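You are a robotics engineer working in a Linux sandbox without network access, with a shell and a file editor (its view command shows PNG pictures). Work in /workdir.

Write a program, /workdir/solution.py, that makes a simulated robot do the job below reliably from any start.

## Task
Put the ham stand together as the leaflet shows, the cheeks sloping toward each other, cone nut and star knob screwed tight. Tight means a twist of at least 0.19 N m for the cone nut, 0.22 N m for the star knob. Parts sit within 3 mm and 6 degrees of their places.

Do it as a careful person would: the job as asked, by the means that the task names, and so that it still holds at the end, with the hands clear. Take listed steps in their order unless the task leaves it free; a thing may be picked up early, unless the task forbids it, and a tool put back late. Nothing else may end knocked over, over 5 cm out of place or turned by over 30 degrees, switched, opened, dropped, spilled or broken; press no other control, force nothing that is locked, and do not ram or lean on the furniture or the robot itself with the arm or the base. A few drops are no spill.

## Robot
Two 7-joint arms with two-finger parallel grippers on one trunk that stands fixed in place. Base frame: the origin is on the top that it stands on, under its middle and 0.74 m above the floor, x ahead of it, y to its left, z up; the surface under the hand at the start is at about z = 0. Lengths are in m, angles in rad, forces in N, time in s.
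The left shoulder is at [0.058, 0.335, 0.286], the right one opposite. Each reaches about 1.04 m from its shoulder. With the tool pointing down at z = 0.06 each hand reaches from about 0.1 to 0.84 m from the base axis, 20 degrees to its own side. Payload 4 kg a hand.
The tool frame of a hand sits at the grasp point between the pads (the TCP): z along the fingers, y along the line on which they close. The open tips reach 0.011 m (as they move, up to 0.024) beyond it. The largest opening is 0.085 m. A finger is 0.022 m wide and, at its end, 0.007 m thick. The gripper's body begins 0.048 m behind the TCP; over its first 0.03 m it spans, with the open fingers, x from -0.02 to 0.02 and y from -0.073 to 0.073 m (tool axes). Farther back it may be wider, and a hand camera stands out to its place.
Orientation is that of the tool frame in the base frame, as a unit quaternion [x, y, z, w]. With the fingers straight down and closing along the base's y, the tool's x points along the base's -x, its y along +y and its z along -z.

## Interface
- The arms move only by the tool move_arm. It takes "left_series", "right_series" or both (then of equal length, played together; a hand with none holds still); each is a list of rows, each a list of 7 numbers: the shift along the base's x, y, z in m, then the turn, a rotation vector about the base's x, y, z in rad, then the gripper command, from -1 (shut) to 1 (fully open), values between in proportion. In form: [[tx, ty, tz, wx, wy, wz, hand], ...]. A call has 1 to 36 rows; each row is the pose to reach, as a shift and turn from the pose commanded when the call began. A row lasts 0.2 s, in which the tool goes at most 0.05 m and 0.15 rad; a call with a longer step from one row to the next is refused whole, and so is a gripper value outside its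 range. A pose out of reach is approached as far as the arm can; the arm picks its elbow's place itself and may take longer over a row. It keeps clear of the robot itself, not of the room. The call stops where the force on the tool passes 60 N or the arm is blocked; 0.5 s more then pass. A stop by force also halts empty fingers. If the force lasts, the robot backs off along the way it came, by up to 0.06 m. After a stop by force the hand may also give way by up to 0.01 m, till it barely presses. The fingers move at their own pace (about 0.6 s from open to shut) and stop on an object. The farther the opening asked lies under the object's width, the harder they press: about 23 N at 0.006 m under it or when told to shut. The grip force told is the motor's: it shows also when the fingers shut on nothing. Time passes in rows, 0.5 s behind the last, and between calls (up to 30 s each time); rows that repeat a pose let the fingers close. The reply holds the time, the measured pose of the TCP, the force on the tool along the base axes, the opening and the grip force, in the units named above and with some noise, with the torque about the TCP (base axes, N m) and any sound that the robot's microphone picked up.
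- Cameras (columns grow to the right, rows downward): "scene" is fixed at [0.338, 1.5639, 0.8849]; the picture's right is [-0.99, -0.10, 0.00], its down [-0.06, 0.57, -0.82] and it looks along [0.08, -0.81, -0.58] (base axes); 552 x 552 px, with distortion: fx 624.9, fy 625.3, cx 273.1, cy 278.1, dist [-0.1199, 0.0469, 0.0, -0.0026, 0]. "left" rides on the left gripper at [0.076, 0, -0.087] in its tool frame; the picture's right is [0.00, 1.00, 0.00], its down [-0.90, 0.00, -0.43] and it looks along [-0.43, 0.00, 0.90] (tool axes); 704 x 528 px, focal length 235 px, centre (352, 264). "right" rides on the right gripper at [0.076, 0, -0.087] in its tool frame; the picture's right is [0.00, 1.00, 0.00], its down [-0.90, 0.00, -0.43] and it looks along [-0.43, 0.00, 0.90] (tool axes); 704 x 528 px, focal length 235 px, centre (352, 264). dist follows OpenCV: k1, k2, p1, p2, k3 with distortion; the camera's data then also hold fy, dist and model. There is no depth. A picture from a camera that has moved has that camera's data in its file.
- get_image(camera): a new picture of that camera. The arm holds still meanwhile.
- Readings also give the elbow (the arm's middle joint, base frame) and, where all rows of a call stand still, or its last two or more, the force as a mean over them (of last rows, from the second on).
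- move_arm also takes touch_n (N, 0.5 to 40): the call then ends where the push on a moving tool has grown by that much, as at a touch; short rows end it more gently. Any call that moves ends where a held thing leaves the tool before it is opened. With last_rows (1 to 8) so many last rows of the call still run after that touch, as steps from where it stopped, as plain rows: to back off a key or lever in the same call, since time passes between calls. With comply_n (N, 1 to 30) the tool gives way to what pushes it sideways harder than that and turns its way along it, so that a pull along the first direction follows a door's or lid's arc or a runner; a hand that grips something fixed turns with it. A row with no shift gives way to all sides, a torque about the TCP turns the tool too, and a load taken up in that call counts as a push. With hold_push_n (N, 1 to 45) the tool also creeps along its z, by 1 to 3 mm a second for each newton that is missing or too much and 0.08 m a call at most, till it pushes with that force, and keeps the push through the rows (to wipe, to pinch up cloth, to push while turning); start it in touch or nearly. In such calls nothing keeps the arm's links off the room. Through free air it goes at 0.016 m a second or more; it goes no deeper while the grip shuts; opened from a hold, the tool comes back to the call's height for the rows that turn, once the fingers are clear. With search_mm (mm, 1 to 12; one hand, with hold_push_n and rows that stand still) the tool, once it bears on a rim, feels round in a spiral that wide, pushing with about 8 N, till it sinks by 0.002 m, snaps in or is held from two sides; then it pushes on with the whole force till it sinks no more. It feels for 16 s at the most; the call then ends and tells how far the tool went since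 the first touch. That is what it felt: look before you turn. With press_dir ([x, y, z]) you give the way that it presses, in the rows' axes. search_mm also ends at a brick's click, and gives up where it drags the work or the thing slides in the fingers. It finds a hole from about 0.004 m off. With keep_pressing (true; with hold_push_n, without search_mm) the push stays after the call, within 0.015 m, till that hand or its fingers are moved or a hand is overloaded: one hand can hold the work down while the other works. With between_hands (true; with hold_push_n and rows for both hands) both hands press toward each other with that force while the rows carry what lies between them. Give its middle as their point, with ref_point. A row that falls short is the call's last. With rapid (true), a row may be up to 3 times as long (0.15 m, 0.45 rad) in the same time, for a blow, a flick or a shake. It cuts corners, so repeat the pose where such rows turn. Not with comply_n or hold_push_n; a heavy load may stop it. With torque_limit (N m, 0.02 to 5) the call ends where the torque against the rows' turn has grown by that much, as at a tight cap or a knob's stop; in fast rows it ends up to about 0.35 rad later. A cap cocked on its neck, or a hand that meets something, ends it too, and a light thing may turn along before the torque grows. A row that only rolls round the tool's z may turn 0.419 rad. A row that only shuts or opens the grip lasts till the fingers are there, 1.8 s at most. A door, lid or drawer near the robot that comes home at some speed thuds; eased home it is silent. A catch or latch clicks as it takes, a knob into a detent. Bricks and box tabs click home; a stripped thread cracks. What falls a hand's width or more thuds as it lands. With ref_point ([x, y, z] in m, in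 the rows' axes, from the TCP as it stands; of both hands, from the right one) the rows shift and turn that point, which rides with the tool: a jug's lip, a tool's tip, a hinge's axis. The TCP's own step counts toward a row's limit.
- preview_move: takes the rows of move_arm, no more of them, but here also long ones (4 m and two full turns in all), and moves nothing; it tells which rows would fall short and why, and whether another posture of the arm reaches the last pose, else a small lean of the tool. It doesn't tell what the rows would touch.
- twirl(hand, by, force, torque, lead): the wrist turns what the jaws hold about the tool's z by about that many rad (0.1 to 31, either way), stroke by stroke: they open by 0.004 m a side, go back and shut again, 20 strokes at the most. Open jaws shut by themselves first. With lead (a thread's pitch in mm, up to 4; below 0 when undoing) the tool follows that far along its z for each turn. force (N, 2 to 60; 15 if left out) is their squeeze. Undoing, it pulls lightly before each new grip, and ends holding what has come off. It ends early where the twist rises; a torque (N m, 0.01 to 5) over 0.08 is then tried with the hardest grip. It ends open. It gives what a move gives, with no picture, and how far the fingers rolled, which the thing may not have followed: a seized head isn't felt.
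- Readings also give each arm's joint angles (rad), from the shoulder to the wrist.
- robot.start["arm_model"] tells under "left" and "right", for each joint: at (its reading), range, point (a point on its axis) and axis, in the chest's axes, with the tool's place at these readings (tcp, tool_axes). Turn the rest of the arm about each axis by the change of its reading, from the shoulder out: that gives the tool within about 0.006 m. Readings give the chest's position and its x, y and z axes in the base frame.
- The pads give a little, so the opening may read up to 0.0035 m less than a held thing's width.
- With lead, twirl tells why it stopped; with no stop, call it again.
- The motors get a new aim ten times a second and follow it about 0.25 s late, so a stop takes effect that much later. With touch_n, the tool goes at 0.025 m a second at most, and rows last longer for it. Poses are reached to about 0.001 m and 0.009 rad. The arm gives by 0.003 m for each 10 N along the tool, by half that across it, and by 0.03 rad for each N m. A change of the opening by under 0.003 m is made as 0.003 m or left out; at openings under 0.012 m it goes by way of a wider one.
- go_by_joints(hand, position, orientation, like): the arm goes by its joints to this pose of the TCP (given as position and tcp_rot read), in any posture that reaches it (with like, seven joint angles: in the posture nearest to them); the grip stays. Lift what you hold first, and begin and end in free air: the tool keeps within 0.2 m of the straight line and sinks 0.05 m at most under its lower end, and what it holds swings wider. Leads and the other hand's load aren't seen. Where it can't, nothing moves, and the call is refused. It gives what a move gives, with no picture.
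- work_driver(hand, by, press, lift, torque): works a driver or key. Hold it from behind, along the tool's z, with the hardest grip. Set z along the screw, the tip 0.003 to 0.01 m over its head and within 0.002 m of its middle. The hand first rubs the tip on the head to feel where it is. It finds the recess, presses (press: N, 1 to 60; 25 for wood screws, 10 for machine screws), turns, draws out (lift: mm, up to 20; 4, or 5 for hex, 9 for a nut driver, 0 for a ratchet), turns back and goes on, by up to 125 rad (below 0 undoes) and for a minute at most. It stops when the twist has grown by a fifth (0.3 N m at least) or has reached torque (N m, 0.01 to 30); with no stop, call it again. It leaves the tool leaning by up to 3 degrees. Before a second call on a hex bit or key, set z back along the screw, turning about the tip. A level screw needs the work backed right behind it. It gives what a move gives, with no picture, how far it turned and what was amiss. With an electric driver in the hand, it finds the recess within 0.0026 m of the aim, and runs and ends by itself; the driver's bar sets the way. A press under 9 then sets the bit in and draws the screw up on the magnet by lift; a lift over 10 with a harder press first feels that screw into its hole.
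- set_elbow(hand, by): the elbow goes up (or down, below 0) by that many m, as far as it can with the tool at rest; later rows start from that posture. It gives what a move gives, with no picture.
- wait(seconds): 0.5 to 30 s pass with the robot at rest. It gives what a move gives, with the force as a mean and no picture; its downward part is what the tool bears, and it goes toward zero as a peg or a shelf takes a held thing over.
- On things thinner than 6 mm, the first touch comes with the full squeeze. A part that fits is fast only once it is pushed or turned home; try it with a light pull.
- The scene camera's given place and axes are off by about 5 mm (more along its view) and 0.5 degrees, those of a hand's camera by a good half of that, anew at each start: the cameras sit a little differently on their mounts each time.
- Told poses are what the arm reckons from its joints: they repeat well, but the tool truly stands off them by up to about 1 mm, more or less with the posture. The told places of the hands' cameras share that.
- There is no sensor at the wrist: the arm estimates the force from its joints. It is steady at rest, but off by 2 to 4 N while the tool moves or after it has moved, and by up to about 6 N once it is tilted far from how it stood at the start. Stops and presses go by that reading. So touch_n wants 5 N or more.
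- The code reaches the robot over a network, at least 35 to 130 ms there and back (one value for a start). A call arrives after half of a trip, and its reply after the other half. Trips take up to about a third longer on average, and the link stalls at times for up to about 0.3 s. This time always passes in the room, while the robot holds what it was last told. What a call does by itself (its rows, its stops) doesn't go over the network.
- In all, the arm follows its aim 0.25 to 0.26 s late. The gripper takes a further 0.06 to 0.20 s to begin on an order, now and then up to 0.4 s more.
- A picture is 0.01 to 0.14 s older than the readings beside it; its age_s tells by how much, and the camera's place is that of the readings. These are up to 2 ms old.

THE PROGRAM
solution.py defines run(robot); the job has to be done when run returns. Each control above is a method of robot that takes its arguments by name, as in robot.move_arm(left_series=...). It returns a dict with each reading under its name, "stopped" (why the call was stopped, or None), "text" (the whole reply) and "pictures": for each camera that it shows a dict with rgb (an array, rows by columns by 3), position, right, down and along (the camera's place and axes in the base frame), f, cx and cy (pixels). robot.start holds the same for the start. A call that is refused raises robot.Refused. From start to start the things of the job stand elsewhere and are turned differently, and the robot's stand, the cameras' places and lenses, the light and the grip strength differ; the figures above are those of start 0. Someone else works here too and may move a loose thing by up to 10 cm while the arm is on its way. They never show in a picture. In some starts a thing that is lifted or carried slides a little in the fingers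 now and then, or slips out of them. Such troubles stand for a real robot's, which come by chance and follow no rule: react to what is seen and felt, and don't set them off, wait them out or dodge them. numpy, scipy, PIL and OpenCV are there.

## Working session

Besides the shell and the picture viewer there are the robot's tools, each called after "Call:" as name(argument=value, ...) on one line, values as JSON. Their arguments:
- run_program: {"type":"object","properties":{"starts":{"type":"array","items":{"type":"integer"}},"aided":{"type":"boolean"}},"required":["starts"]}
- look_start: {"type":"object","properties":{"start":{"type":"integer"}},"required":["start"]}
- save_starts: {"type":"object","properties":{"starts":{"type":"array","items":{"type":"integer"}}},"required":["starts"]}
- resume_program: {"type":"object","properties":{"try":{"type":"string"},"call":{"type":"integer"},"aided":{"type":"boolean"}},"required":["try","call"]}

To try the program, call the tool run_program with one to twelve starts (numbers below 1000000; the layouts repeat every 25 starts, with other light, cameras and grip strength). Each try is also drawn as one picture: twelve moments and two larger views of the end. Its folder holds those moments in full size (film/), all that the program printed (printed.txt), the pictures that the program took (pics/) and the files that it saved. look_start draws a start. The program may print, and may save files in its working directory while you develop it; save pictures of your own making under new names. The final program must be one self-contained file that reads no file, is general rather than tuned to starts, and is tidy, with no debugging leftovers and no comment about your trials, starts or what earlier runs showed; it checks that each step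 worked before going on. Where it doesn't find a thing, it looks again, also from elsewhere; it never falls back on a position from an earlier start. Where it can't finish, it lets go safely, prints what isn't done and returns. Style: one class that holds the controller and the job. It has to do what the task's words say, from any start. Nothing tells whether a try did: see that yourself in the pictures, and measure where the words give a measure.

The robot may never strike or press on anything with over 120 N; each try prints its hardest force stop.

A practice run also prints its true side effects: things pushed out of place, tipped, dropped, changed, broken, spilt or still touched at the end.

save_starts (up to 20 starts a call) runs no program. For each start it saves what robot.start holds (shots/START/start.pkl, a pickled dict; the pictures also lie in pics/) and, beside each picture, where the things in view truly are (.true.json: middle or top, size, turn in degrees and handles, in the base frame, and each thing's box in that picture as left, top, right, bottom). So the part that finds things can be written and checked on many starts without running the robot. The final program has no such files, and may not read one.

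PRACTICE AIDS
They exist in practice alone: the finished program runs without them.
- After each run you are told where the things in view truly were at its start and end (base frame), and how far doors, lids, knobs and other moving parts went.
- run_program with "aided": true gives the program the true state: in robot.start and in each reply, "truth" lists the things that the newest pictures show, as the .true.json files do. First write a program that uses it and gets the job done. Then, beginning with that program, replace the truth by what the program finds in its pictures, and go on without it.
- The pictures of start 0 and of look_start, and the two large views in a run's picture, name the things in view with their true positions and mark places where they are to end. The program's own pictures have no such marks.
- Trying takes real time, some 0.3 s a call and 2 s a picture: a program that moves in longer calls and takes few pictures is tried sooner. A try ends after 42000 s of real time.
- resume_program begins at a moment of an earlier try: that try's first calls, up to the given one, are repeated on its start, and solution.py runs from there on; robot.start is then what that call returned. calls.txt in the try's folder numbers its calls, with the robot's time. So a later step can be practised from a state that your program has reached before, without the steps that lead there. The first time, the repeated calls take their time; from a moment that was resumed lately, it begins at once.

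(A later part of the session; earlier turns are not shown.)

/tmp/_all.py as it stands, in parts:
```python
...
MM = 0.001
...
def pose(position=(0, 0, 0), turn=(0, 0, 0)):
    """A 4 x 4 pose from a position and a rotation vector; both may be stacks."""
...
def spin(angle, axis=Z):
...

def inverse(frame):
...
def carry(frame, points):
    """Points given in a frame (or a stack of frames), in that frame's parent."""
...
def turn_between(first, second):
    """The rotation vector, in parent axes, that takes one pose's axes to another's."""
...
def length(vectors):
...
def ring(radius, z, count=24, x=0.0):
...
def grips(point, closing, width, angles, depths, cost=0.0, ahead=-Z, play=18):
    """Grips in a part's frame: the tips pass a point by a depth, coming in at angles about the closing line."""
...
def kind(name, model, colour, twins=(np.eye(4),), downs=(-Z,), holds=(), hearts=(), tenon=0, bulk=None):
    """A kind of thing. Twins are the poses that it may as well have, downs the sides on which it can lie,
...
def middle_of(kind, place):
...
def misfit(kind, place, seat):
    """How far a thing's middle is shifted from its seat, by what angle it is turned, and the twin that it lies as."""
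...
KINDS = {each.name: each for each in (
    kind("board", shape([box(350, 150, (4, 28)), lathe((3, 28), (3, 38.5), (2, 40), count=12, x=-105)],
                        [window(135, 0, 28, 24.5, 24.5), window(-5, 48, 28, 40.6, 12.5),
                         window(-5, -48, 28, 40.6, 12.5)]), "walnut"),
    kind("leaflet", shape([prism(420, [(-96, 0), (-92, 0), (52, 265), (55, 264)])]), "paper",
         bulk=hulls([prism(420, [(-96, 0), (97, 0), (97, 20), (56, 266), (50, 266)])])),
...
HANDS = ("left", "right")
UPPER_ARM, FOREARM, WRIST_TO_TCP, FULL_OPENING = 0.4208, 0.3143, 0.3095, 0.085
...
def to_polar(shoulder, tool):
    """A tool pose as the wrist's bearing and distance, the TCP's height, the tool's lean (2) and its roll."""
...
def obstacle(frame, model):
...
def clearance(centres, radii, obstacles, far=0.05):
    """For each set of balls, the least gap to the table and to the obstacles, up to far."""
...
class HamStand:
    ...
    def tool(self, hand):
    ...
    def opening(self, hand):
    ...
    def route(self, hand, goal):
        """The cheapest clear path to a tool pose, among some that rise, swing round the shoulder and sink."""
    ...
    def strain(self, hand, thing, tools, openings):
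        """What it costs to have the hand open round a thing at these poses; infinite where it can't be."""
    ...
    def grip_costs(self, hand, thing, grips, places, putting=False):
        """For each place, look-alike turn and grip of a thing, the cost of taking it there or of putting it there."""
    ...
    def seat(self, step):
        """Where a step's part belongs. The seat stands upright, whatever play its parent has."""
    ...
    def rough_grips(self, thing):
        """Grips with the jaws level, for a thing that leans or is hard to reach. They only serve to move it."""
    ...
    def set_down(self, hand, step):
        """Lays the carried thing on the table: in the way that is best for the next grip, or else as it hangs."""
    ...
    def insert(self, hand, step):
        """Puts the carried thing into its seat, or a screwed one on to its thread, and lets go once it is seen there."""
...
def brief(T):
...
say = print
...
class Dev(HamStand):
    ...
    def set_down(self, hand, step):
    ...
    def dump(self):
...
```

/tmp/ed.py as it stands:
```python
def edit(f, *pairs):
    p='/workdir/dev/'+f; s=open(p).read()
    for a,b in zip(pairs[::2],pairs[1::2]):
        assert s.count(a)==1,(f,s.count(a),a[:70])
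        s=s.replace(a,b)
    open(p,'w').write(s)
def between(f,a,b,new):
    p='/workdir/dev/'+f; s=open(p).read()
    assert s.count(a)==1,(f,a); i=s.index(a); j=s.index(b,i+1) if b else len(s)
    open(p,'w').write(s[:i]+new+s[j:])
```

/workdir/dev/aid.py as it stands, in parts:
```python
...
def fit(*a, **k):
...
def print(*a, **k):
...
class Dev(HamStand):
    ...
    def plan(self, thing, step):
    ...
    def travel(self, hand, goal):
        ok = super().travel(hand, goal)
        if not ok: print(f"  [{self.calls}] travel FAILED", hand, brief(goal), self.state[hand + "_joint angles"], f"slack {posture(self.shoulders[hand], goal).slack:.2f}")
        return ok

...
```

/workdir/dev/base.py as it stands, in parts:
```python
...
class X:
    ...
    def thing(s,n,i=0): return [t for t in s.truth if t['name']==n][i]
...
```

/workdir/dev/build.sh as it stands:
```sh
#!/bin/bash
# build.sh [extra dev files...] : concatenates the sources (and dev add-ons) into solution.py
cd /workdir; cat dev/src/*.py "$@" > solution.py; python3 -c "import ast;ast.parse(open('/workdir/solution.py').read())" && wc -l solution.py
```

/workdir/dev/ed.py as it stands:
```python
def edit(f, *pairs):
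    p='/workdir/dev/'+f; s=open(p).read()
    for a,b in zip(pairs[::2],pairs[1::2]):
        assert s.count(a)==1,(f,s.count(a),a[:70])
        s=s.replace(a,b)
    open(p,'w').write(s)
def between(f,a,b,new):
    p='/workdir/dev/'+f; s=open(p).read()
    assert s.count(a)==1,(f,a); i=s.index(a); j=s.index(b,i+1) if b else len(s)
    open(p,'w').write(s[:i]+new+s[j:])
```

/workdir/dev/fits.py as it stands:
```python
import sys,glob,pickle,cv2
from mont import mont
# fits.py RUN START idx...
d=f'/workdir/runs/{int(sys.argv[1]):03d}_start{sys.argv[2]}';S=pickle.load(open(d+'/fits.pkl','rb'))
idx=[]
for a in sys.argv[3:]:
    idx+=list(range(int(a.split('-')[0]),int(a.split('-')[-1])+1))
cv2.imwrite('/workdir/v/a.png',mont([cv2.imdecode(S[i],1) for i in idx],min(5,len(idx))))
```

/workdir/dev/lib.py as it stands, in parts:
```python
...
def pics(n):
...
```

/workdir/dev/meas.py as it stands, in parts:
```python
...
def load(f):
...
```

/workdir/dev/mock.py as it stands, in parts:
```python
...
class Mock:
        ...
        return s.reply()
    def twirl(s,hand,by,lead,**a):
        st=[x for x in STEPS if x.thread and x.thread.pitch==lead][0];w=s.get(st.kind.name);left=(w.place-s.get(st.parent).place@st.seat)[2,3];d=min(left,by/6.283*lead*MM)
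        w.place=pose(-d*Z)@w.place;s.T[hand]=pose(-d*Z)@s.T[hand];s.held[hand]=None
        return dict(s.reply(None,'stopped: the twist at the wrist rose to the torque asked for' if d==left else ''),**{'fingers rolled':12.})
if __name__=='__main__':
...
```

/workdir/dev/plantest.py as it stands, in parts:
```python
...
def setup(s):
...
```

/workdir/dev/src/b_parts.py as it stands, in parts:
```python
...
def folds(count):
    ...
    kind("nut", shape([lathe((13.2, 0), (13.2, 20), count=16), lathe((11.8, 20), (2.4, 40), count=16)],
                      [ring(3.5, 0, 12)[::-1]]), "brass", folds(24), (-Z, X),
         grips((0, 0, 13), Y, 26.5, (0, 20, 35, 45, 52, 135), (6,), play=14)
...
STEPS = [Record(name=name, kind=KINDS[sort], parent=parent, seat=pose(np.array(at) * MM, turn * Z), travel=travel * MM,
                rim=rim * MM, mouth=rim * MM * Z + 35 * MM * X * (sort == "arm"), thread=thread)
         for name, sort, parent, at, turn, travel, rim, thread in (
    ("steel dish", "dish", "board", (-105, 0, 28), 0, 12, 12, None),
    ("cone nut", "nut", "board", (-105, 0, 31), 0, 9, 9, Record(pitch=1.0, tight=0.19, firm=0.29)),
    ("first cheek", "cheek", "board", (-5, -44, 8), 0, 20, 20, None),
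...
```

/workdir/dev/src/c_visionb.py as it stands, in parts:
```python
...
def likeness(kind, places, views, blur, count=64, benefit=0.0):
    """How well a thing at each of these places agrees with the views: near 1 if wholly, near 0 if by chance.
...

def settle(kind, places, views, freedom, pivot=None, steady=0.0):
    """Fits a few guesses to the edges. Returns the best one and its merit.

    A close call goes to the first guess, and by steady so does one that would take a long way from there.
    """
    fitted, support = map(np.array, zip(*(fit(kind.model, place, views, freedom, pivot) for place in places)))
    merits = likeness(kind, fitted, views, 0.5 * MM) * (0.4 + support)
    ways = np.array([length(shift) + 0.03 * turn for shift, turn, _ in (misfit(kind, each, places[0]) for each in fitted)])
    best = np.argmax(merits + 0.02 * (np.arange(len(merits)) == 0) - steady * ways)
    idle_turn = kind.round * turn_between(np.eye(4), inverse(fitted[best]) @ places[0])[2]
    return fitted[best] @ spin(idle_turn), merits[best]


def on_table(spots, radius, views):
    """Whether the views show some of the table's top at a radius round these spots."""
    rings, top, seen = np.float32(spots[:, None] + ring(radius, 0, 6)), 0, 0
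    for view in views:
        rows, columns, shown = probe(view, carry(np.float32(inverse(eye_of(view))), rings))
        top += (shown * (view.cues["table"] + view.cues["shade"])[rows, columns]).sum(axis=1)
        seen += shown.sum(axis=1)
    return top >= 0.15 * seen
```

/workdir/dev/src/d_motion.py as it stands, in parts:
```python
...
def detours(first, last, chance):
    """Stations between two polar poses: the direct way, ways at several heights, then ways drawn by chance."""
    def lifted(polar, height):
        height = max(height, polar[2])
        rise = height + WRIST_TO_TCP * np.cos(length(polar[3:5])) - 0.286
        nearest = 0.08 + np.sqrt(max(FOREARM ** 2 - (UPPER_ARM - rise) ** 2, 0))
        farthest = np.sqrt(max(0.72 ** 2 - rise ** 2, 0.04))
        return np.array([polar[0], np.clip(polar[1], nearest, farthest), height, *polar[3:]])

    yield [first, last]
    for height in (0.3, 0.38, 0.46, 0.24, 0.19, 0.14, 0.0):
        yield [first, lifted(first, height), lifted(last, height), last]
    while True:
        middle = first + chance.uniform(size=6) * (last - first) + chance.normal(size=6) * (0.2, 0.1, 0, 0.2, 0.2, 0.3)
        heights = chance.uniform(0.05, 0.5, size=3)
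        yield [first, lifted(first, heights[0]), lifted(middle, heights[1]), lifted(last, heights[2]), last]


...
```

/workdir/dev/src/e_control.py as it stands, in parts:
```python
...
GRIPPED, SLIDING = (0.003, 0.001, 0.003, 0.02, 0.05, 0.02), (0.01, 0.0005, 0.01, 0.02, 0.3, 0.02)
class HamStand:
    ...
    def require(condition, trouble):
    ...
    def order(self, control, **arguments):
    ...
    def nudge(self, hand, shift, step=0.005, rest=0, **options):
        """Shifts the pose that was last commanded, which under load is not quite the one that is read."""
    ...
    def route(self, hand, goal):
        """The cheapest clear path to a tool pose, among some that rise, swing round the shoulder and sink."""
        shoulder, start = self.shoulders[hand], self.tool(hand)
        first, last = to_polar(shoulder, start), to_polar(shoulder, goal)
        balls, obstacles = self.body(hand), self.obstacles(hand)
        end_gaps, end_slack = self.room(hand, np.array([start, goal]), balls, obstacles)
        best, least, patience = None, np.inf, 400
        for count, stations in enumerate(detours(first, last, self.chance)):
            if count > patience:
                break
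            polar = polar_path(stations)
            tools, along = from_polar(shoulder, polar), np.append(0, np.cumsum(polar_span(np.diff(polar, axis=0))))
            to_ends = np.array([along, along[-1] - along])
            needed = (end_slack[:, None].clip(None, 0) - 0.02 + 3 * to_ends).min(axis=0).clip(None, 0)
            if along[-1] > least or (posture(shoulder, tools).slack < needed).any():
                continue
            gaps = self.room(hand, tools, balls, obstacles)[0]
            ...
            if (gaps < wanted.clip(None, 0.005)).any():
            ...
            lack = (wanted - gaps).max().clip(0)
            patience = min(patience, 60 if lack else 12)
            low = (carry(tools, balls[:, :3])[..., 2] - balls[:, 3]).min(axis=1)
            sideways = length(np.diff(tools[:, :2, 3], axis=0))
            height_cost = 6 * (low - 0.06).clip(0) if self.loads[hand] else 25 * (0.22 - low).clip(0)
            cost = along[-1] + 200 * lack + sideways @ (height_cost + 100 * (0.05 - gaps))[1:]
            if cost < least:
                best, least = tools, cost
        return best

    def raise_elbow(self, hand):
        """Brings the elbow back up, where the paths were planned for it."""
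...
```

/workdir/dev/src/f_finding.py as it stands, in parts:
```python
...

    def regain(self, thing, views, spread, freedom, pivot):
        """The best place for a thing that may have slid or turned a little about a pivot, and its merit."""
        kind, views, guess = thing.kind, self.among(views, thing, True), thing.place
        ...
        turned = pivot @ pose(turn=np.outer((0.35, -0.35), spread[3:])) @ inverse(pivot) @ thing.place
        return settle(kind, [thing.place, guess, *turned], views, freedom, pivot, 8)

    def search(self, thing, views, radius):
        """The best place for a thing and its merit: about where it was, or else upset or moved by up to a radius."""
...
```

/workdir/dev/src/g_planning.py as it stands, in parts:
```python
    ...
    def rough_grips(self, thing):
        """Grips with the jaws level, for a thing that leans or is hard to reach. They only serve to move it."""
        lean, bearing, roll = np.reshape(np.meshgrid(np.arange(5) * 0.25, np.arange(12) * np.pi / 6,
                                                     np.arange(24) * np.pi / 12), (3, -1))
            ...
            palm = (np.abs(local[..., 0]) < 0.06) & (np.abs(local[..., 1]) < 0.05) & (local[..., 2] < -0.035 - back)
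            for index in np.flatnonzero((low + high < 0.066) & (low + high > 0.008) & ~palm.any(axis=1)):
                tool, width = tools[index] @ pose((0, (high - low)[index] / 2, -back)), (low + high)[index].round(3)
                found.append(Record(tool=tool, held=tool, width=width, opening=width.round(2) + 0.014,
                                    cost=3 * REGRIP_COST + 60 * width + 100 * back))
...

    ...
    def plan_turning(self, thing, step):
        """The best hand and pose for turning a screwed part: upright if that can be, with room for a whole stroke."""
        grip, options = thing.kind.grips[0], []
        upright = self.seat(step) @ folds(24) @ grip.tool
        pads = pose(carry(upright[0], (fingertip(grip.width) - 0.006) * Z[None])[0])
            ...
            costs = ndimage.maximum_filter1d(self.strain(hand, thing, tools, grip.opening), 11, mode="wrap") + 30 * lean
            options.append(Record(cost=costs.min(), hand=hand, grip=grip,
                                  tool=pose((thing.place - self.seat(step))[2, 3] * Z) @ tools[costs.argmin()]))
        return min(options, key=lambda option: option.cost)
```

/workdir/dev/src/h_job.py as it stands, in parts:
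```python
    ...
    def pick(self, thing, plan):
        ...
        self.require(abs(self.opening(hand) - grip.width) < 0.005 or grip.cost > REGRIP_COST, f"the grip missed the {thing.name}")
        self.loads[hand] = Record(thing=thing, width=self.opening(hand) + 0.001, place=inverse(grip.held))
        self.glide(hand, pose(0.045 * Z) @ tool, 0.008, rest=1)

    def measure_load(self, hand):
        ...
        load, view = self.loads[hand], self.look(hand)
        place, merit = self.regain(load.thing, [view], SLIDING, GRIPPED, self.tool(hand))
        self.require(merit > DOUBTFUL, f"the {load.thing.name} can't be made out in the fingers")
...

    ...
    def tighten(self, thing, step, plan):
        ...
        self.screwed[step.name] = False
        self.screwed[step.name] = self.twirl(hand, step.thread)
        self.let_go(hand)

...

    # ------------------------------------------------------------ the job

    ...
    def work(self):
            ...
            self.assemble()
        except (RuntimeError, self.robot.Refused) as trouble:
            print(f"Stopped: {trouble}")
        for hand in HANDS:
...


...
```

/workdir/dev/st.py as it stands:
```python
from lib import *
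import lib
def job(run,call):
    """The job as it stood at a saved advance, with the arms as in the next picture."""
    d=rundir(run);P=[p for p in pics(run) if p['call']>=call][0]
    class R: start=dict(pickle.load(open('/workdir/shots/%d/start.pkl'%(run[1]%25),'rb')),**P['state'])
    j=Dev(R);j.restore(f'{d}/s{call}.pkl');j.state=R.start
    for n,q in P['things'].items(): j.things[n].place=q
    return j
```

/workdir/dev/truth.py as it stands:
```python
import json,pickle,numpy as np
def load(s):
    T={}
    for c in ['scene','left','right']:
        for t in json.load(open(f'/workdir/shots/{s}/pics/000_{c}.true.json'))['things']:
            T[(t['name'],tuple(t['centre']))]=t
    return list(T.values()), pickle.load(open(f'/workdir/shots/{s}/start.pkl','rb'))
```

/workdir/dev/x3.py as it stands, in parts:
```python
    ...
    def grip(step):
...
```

```bash
cd /workdir/dev && python3 - <<'E'
from ed import *
edit('src/b_parts.py','''[ring(3.5, 0, 12)[::-1]]), "brass", folds(24), (-Z, X),''','''[ring(3.5, 0, 12)[::-1]]), "brass", folds(24), (-Z, X, (20, 0, 10.8)),''')
E
cat > /tmp/a.py <<'E'
import sys;sys.path.insert(0,'/workdir/dev')
from st import *
j=job((24,107),161);p=[q for q in pics((24,107)) if q['call']==183][0];j.state={**j.state,**p['state']}
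h='right';t=j.things['cone nut'];t.place=p['things']['cone nut'];j.loads[h]=Record(thing=t,width=j.opening(h),place=inverse(j.tool(h))@t.place)
say(brief(j.tool(h)),to_polar(j.shoulders[h],j.tool(h)))
def travel(hand,goal):
    say('goal',brief(goal),to_polar(j.shoulders[h],goal))
    for k in range(3):
        t0=time.time();r=j.route(hand,goal);say(r[::len(r)//14,:3,3].round(2).tolist(),f'{time.time()-t0:.1f}s')
    raise SystemExit
j.travel=travel
j.set_down(h,STEPS[1])
E
python3 /tmp/a.py; rm -f ../v/a.png; python3 fits.py 24 107 153-158 165-168
```

```text
[ 0.9486 -0.4459  0.0682] z[ 0.733 -0.416 -0.537] yaw -29.90 [ 0.0196  0.6617  0.0682 -0.5123 -0.8628 -0.5388]
   set_down 161
goal [ 0.3147 -0.0468  0.0479] z[ 0.315 -0.78  -0.54 ] yaw -68.04 [ 1.2796  0.5478  0.0479 -0.6245  0.781  -2.467 ]
[[0.95, -0.45, 0.07], [0.93, -0.44, 0.12], [0.85, -0.43, 0.15], [0.78, -0.42, 0.17], [0.7, -0.43, 0.19], [0.66, -0.39, 0.19], [0.64, -0.33, 0.18], [0.61, -0.28, 0.16], [0.57, -0.23, 0.15], [0.54, -0.18, 0.13], [0.5, -0.14, 0.12], [0.45, -0.11, 0.1], [0.41, -0.08, 0.09], [0.36, -0.06, 0.07], [0.31, -0.05, 0.06]] 0.3s
[[0.95, -0.45, 0.07], [0.92, -0.45, 0.14], [0.88, -0.45, 0.2], [0.83, -0.45, 0.27], [0.79, -0.45, 0.34], [0.74, -0.45, 0.4], [0.69, -0.44, 0.46], [0.67, -0.37, 0.41], [0.64, -0.3, 0.37], [0.6, -0.25, 0.33], [0.56, -0.2, 0.28], [0.52, -0.15, 0.24], [0.47, -0.12, 0.2], [0.42, -0.09, 0.16], [0.38, -0.07, 0.11], [0.33, -0.05, 0.07]] 0.2s
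[[0.95, -0.45, 0.07], [0.95, -0.45, 0.16], [0.95, -0.45, 0.25], [0.93, -0.44, 0.3], [0.88, -0.44, 0.26], [0.83, -0.45, 0.23], [0.8, -0.38, 0.21], [0.76, -0.3, 0.19], [0.7, -0.23, 0.17], [0.64, -0.17, 0.15], [0.58, -0.12, 0.14], [0.51, -0.09, 0.12], [0.44, -0.06, 0.1], [0.38, -0.05, 0.09], [0.31, -0.05, 0.07]] 0.1s
```

View /workdir/v/a.png

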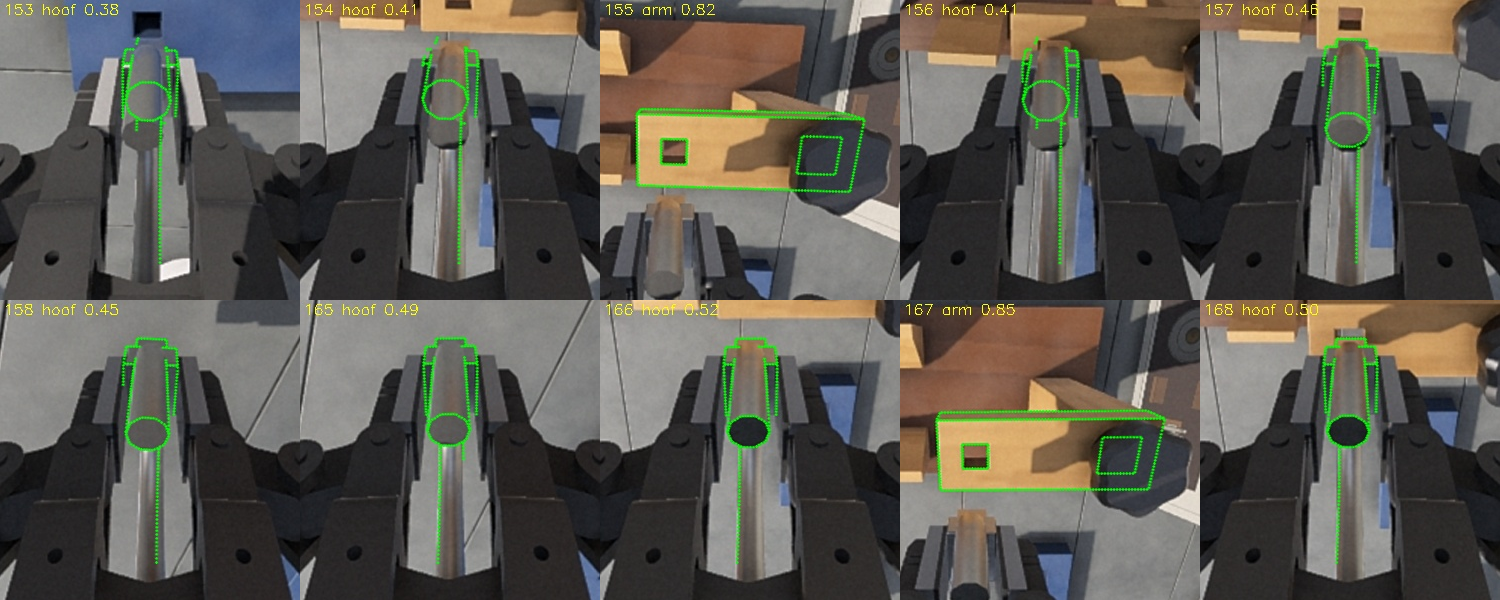

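```bash
cd /workdir/dev && cat > cover.py <<'E'
"""How often can a dropped part not be gripped? cover.py N"""
from plantest import *
def drops(j,t,rng,n,spread=.06):
    k=t.kind;others=[o for o in j.things.values() if o is not t];obs=[obstacle(o.place,o.kind.bulk) for o in others];c=middle_of(k,t.place)*(1,1,0)
    for _ in range(n):
        for _ in range(200):
            P=pose(c+rng.normal(size=3)*(spread,spread,0),rng.uniform(0,7)*Z)@k.rests[rng.integers(len(k.rests))]
            if clearance(carry(P,k.outline)[None]+.0005*Z,0,obs)[0]>0 and all(clearance(carry(o.place,o.kind.outline)[None]+.001*Z,0,[obstacle(P,k.bulk)])[0]>0 for o in others): yield P;break
def grippable(j,t):
    if min(j.grip_costs(h,t,t.kind.grips,t.place).min() for h in HANDS)<np.inf: return 'nominal'
    if r:=j.rough_grips(t):
        T=t.place@np.array([g.tool for g in r])
        if min(j.strain(h,t,T,[g.opening for g in r]).min() for h in HANDS)<np.inf: return 'rough'
    return 'none'
if __name__=='__main__':
    import collections;C=collections.defaultdict(collections.Counter);bad=[]
    for s in range(25):
        j=setup(s);rng=np.random.default_rng(s)
        for step in STEPS:
            if step.name not in j.things: continue
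            t=j.things[step.name];home=t.place
            for P in list(drops(j,t,rng,int(sys.argv[1]))):
                t.place=P;r=grippable(j,t);C[step.kind.name][r]+=1
                if r=='none': bad.append((s,step.name,{n:o.place for n,o in j.things.items()}))
            t.place=j.seat(step) if step.parent in j.things else home
    for k,c in C.items(): say(k,dict(c))
    pickle.dump(bad,open('/tmp/bad.pkl','wb'))
    for s,n,W in bad: m=middle_of(KINDS[[x.kind.name for x in STEPS if x.name==n][0]],W[n]);say(s,n,m.round(2),f"r{min(length(m[:2]-(.058,y)) for y in (.335,-.335)):.2f} up{W[n][2,2]:.1f}",end=' | ')
E
timeout 570 python3 cover.py 6
```

```text
dish {'nominal': 150}
nut {'nominal': 129, 'rough': 14, 'none': 7}
cheek {'nominal': 216, 'rough': 66, 'none': 18}
post {'nominal': 145, 'rough': 4, 'none': 1}
arm {'nominal': 147, 'rough': 3}
knob {'none': 1, 'rough': 9, 'nominal': 134}
hoof {'nominal': 132, 'rough': 18}
0 star knob [-0.02  0.01  0.01] r0.33 up1.0 | 3 cone nut [ 0.87 -0.39  0.01] r0.82 up0.0 | 3 first cheek [ 0.89 -0.39  0.03] r0.84 up0.0 | 3 first cheek [ 0.9  -0.3   0.01] r0.85 up-0.5 | 7 cone nut [ 0.97 -0.41  0.01] r0.91 up0.0 | 7 cone nut [ 0.97 -0.46  0.02] r0.92 up1.0 | 7 cone nut [ 1.09 -0.42  0.01] r1.03 up0.0 | 7 cone nut [ 0.96 -0.42  0.02] r0.90 up1.0 | 7 cone nut [ 1.05 -0.5   0.01] r1.01 up-0.5 | 8 first cheek [ 0.97 -0.54  0.01] r0.94 up-0.5 | 8 first cheek [ 0.98 -0.54  0.01] r0.94 up-0.5 | 11 second cheek [ 0.83 -0.5   0.01] r0.79 up-0.5 | 15 first cheek [ 0.83 -0.75  0.03] r0.88 up0.0 | 15 first cheek [ 0.86 -0.59  0.01] r0.84 up-0.5 | 15 first cheek [ 0.83 -0.61  0.03] r0.82 up0.0 | 15 first cheek [ 0.89 -0.63  0.02] r0.88 up0.0 | 15 first cheek [ 0.83 -0.68  0.04] r0.85 up1.0 | 15 first cheek [ 0.84 -0.78  0.02] r0.90 up0.0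 | 15 second cheek [ 0.86 -0.52  0.01] r0.82 up-0.5 | 15 second cheek [ 0.88 -0.48  0.02] r0.84 up0.0 | 15 second cheek [ 0.84 -0.6   0.01] r0.82 up-0.5 | 20 first cheek [ 0.66 -0.43  0.01] r0.61 up-0.5 | 21 second cheek [ 0.85 -0.83  0.03] r0.93 up0.0 | 22 cone nut [ 0.97 -0.69  0.01] r0.98 up0.0 | 22 second cheek [ 0.85 -0.66  0.02] r0.86 up0.0 | 23 first cheek [ 0.93 -0.63  0.01] r0.92 up-0.5 | 24 post [0.03 0.3  0.1 ] r0.04 up1.0 | 
```

```bash
cd /workdir/dev && python3 - <<'E'
from ed import *
edit('src/g_planning.py',"np.meshgrid(np.arange(5) * 0.25, np.arange(12) * np.pi / 6,","np.meshgrid(np.arange(6) * 0.25, np.arange(12) * np.pi / 6,",
"(low + high < 0.066)","(low + high < 0.076)","opening=width.round(2) + 0.014,","opening=min(width.round(2) + 0.014, FULL_OPENING),")
E
cat > /tmp/a.py <<'E'
import sys;sys.path.insert(0,'/workdir/dev')
from cover import *
for s,n,W in pickle.load(open('/tmp/bad.pkl','rb')):
    j=setup(s)
    for k,p in W.items(): j.things[k].place=p
    t=j.things[n];t0=time.time();r=grippable(j,t);m=middle_of(t.kind,t.place)
    say(s,n,f"r{min(length(m[:2]-(.058,y)) for y in (.335,-.335)):.2f} up{W[n][2,2]:.1f}",r,f'{time.time()-t0:.1f}s')
from st import job
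j=job((24,111),315);say(grippable(j,j.things['second cheek']))
E
python3 /tmp/a.py
```

```text
0 star knob r0.33 up1.0 none 0.2s
3 cone nut r0.82 up0.0 none 0.1s
3 first cheek r0.84 up0.0 rough 0.1s
3 first cheek r0.85 up-0.5 rough 0.1s
7 cone nut r0.91 up0.0 none 0.1s
7 cone nut r0.92 up1.0 none 0.1s
7 cone nut r1.03 up0.0 none 0.1s
7 cone nut r0.90 up1.0 none 0.1s
7 cone nut r1.01 up-0.5 none 0.1s
8 first cheek r0.94 up-0.5 rough 0.1s
8 first cheek r0.94 up-0.5 rough 0.0s
11 second cheek r0.79 up-0.5 rough 0.1s
15 first cheek r0.88 up0.0 none 0.1s
15 first cheek r0.84 up-0.5 none 0.0s
15 first cheek r0.82 up0.0 none 0.1s
15 first cheek r0.88 up0.0 none 0.1s
15 first cheek r0.85 up1.0 none 0.1s
15 first cheek r0.90 up0.0 none 0.0s
15 second cheek r0.82 up-0.5 rough 0.1s
15 second cheek r0.84 up0.0 rough 0.0s
15 second cheek r0.82 up-0.5 none 0.1s
20 first cheek r0.61 up-0.5 rough 0.1s
21 second cheek r0.93 up0.0 none 0.1s
22 cone nut r0.98 up0.0 none 0.1s
22 second cheek r0.86 up0.0 rough 0.1s
23 first cheek r0.92 up-0.5 rough 0.1s
24 post r0.04 up1.0 none 0.2s
rough
```

```bash
cd /workdir/dev && python3 - <<'E'
from ed import *
edit('src/d_motion.py',"heights = chance.uniform(0.05, 0.5, size=3)","heights = chance.uniform(0.1, 0.55) * chance.uniform(0.3, 1, size=3)")
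edit('src/e_control.py','''            patience = min(patience, 60 if lack else 12)
            low = (carry(tools, balls[:, :3])[..., 2] - balls[:, 3]).min(axis=1)
            sideways = length(np.diff(tools[:, :2, 3], axis=0))
            height_cost = 6 * (low - 0.06).clip(0) if self.loads[hand] else 25 * (0.22 - low).clip(0)
            cost = along[-1] + 200 * lack + sideways @ (height_cost + 100 * (0.05 - gaps))[1:]
            if cost < least:
                best, least = tools, cost
''','''            low = (carry(tools, balls[:, :3])[..., 2] - balls[:, 3]).min(axis=1)
            fall = (low.max() - max(0.08, low[0], low[-1])).clip(0) if self.loads[hand] else 0
            sideways = length(np.diff(tools[:, :2, 3], axis=0))
            height_cost = 6 * (low - 0.06).clip(0) if self.loads[hand] else 25 * (0.22 - low).clip(0)
            cost = along[-1] + 200 * lack + 10 * fall + sideways @ (height_cost + 100 * (0.05 - gaps))[1:]
            if cost < least:
                best, least = tools, cost
                patience = 200 if fall > 0.03 else 60 if lack else 12
''','''"""The cheapest clear path to a tool pose, among some that rise, swing round the shoulder and sink."""''',
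'''"""The cheapest clear path to a tool pose: high with an empty hand, low with a load that might fall."""''')
between('src/c_visionb.py','def settle(','def on_table(','''def settle(kind, places, views, freedom, pivot=None, known=()):
    """Fits a few guesses to the edges. Returns the best one and its merit.

    A close call goes to the first guess, or to one that lies near a known place.
    """
    fitted, support = map(np.array, zip(*(fit(kind.model, place, views, freedom, pivot) for place in places)))
    merits = likeness(kind, fitted, views, 0.5 * MM) * (0.4 + support)
    ways = [min((length(shift) + 0.03 * turn for shift, turn, _ in (misfit(kind, each, place) for place in known)), default=0)
            for each in fitted]
    best = np.argmax(merits + 0.02 * (np.arange(len(merits)) == 0) - 8 * np.array(ways))
    idle_turn = kind.round * turn_between(np.eye(4), inverse(fitted[best]) @ places[0])[2]
    return fitted[best] @ spin(idle_turn), merits[best]


''')
edit('src/f_finding.py','''    def regain(self, thing, views, spread, freedom, pivot):''','''    def regain(self, thing, views, spread, freedom, pivot, earlier=()):''',
'''        return settle(kind, [thing.place, guess, *turned], views, freedom, pivot, 8)''',
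'''        return settle(kind, [thing.place, *earlier, guess, *turned], views, freedom, pivot, [thing.place, *earlier])''')
edit('src/h_job.py','''        self.loads[hand] = Record(thing=thing, width=self.opening(hand) + 0.001, place=inverse(grip.held))''',
'''        self.loads[hand] = Record(thing=thing, width=self.opening(hand) + 0.001, place=inverse(grip.held), grip=grip)''',
'''        place, merit = self.regain(load.thing, [view], SLIDING, GRIPPED, self.tool(hand))''',
'''        as_taken = self.tool(hand) @ inverse(load.grip.held)
        place, merit = self.regain(load.thing, [view], SLIDING, GRIPPED, self.tool(hand), [as_taken])''',
'''self.screwed[step.name] = self.twirl(hand, step.thread)''','''self.screwed[step.name] = self.twirl(hand, step.thread, plan.height)''',
'''        except (RuntimeError, self.robot.Refused) as trouble:
            print(f"Stopped''','''        except (RuntimeError, LookupError, self.robot.Refused) as trouble:
            print(f"Stopped''')
between('src/h_job.py','    def twirl(','    # ------------------------------------------------------------ the job','''    def twirl(self, hand, thread, height):
        """Screws what is between the fingers down by its height. Tells whether the twist rose well over what makes it tight.

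        A rise counts once it is felt again, or once the fingers have rolled for more than the thread's length.
        """
        start, rolled, rises, least = self.tool(hand)[:3, 3], 0.0, 0, thread.tight + 0.04
        for call in range(11):
            self.order("twirl", hand=hand, by=8, lead=thread.pitch, force=60 if rises else 20,
                       torque=thread.firm if call < 9 else least)
            self.jaws[hand] = self.opening(hand)
            self.require(self.opening(hand) > 0.02, "the fingers came off the part")
            slipped = re.search(r"at about ([\\d.]+) N m", self.state["text"])
            rises += "rose to the torque" in self.state["text"] or bool(slipped and float(slipped[1]) >= least)
            rolled += self.state["fingers rolled"]
            if rises + (rolled > 45) >= 2:
                return True
            sunk = min(height, thread.pitch * MM * rolled / (2 * np.pi))
            self.nudge(hand, start - sunk * Z - self.tool(hand)[:3, 3], rest=1)
        return False

''')
edit('src/g_planning.py','''        grip, options = thing.kind.grips[0], []
''','''        grip, height, options = thing.kind.grips[0], max((thing.place - self.seat(step))[2, 3], 0), []
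''','''            options.append(Record(cost=costs.min(), hand=hand, grip=grip,
                                  tool=pose((thing.place - self.seat(step))[2, 3] * Z) @ tools[costs.argmin()]))''',
'''            options.append(Record(cost=costs.min(), hand=hand, grip=grip, height=height,
                                  tool=pose(height * Z) @ tools[costs.argmin()]))''')
edit('aid.py','''    def regain(self, thing, views, spread, freedom, pivot):
        t = time.time(); place, merit = super().regain(thing, views, spread, freedom, pivot)''','''    def regain(self, thing, views, spread, freedom, pivot, earlier=()):
        t = time.time(); place, merit = super().regain(thing, views, spread, freedom, pivot, earlier)''',
'''        ok = super().travel(hand, goal)
''','''        ok = super().travel(hand, goal)
''')
edit('mock.py',"**{'fingers rolled':12.})","**{'fingers rolled':float(by)})")
E
cat > /tmp/a.py <<'E'
import sys;sys.path.insert(0,'/workdir/dev')
from st import *
j=job((24,107),161);p=[q for q in pics((24,107)) if q['call']==183][0];j.state={**j.state,**p['state']}
h='right';t=j.things['cone nut'];t.place=p['things']['cone nut'];j.loads[h]=Record(thing=t,width=j.opening(h),place=inverse(j.tool(h))@t.place)
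def travel(hand,goal):
    say('goal',brief(goal),to_polar(j.shoulders[h],goal))
    for k in range(8):
        t0=time.time();r=j.route(hand,goal);say(r[:,2,3].max().round(2),f'{time.time()-t0:.1f}s')
    raise SystemExit
j.travel=travel
j.set_down(h,STEPS[1])
E
python3 /tmp/a.py
```

```text
   set_down 161
goal [ 0.3147 -0.0468  0.0479] z[ 0.315 -0.78  -0.54 ] yaw -68.04 [ 1.2796  0.5478  0.0479 -0.6245  0.781  -2.467 ]
0.13 0.1s
0.14 0.4s
0.11 0.8s
0.1 0.3s
0.12 0.5s
0.07 0.3s
0.14 0.2s
0.12 0.3s
```

```bash
cd /workdir/dev && timeout 400 python3 mock.py 11 0.4 2 && grep -E "TROUBLE|Stopped|Not done|FAILED|Trace" /tmp/mock11/log.txt | cut -c1-200; cd .. && dev/build.sh dev/aid.py
```

```text
built 0 calls 296 troubles dish:63 dish:77 dish:90 dish:103 dish:116 dish:129 dish:142 dish:155 dish:168 dish:181 dish:194 dish:207 dish:220 dish:233 dish:246 dish:259 dish:272 dish:285
104s
!! TROUBLE 63 RuntimeError: no hand can get at the steel dish
!! TROUBLE 77 RuntimeError: no hand can get at the steel dish
!! TROUBLE 90 RuntimeError: no hand can get at the steel dish
!! TROUBLE 103 RuntimeError: no hand can get at the steel dish
!! TROUBLE 116 RuntimeError: no hand can get at the steel dish
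!! TROUBLE 129 RuntimeError: no hand can get at the steel dish
!! TROUBLE 142 RuntimeError: no hand can get at the steel dish
!! TROUBLE 155 RuntimeError: no hand can get at the steel dish
!! TROUBLE 168 RuntimeError: no hand can get at the steel dish
!! TROUBLE 181 RuntimeError: no hand can get at the steel dish
!! TROUBLE 194 RuntimeError: no hand can get at the steel dish
!! TROUBLE 207 RuntimeError: no hand can get at the steel dish
!! TROUBLE 220 RuntimeError: no hand can get at the steel dish
!! TROUBLE 233 RuntimeError: no hand can get at the steel dish
!! TROUBLE 246 RuntimeError: no hand can get at the steel dish
!! TROUBLE 259 RuntimeError: no hand can get at the steel dish
!! TROUBLE 272 RuntimeError: no hand can get at the steel dish
!! TROUBLE 285 RuntimeError: no hand can get at the steel dish
Stopped: the steel dish could not be put in its place
Not done: steel dish, cone nut, first cheek, second cheek, post, arm, star knob, hoof rest
1850 solution.py
```

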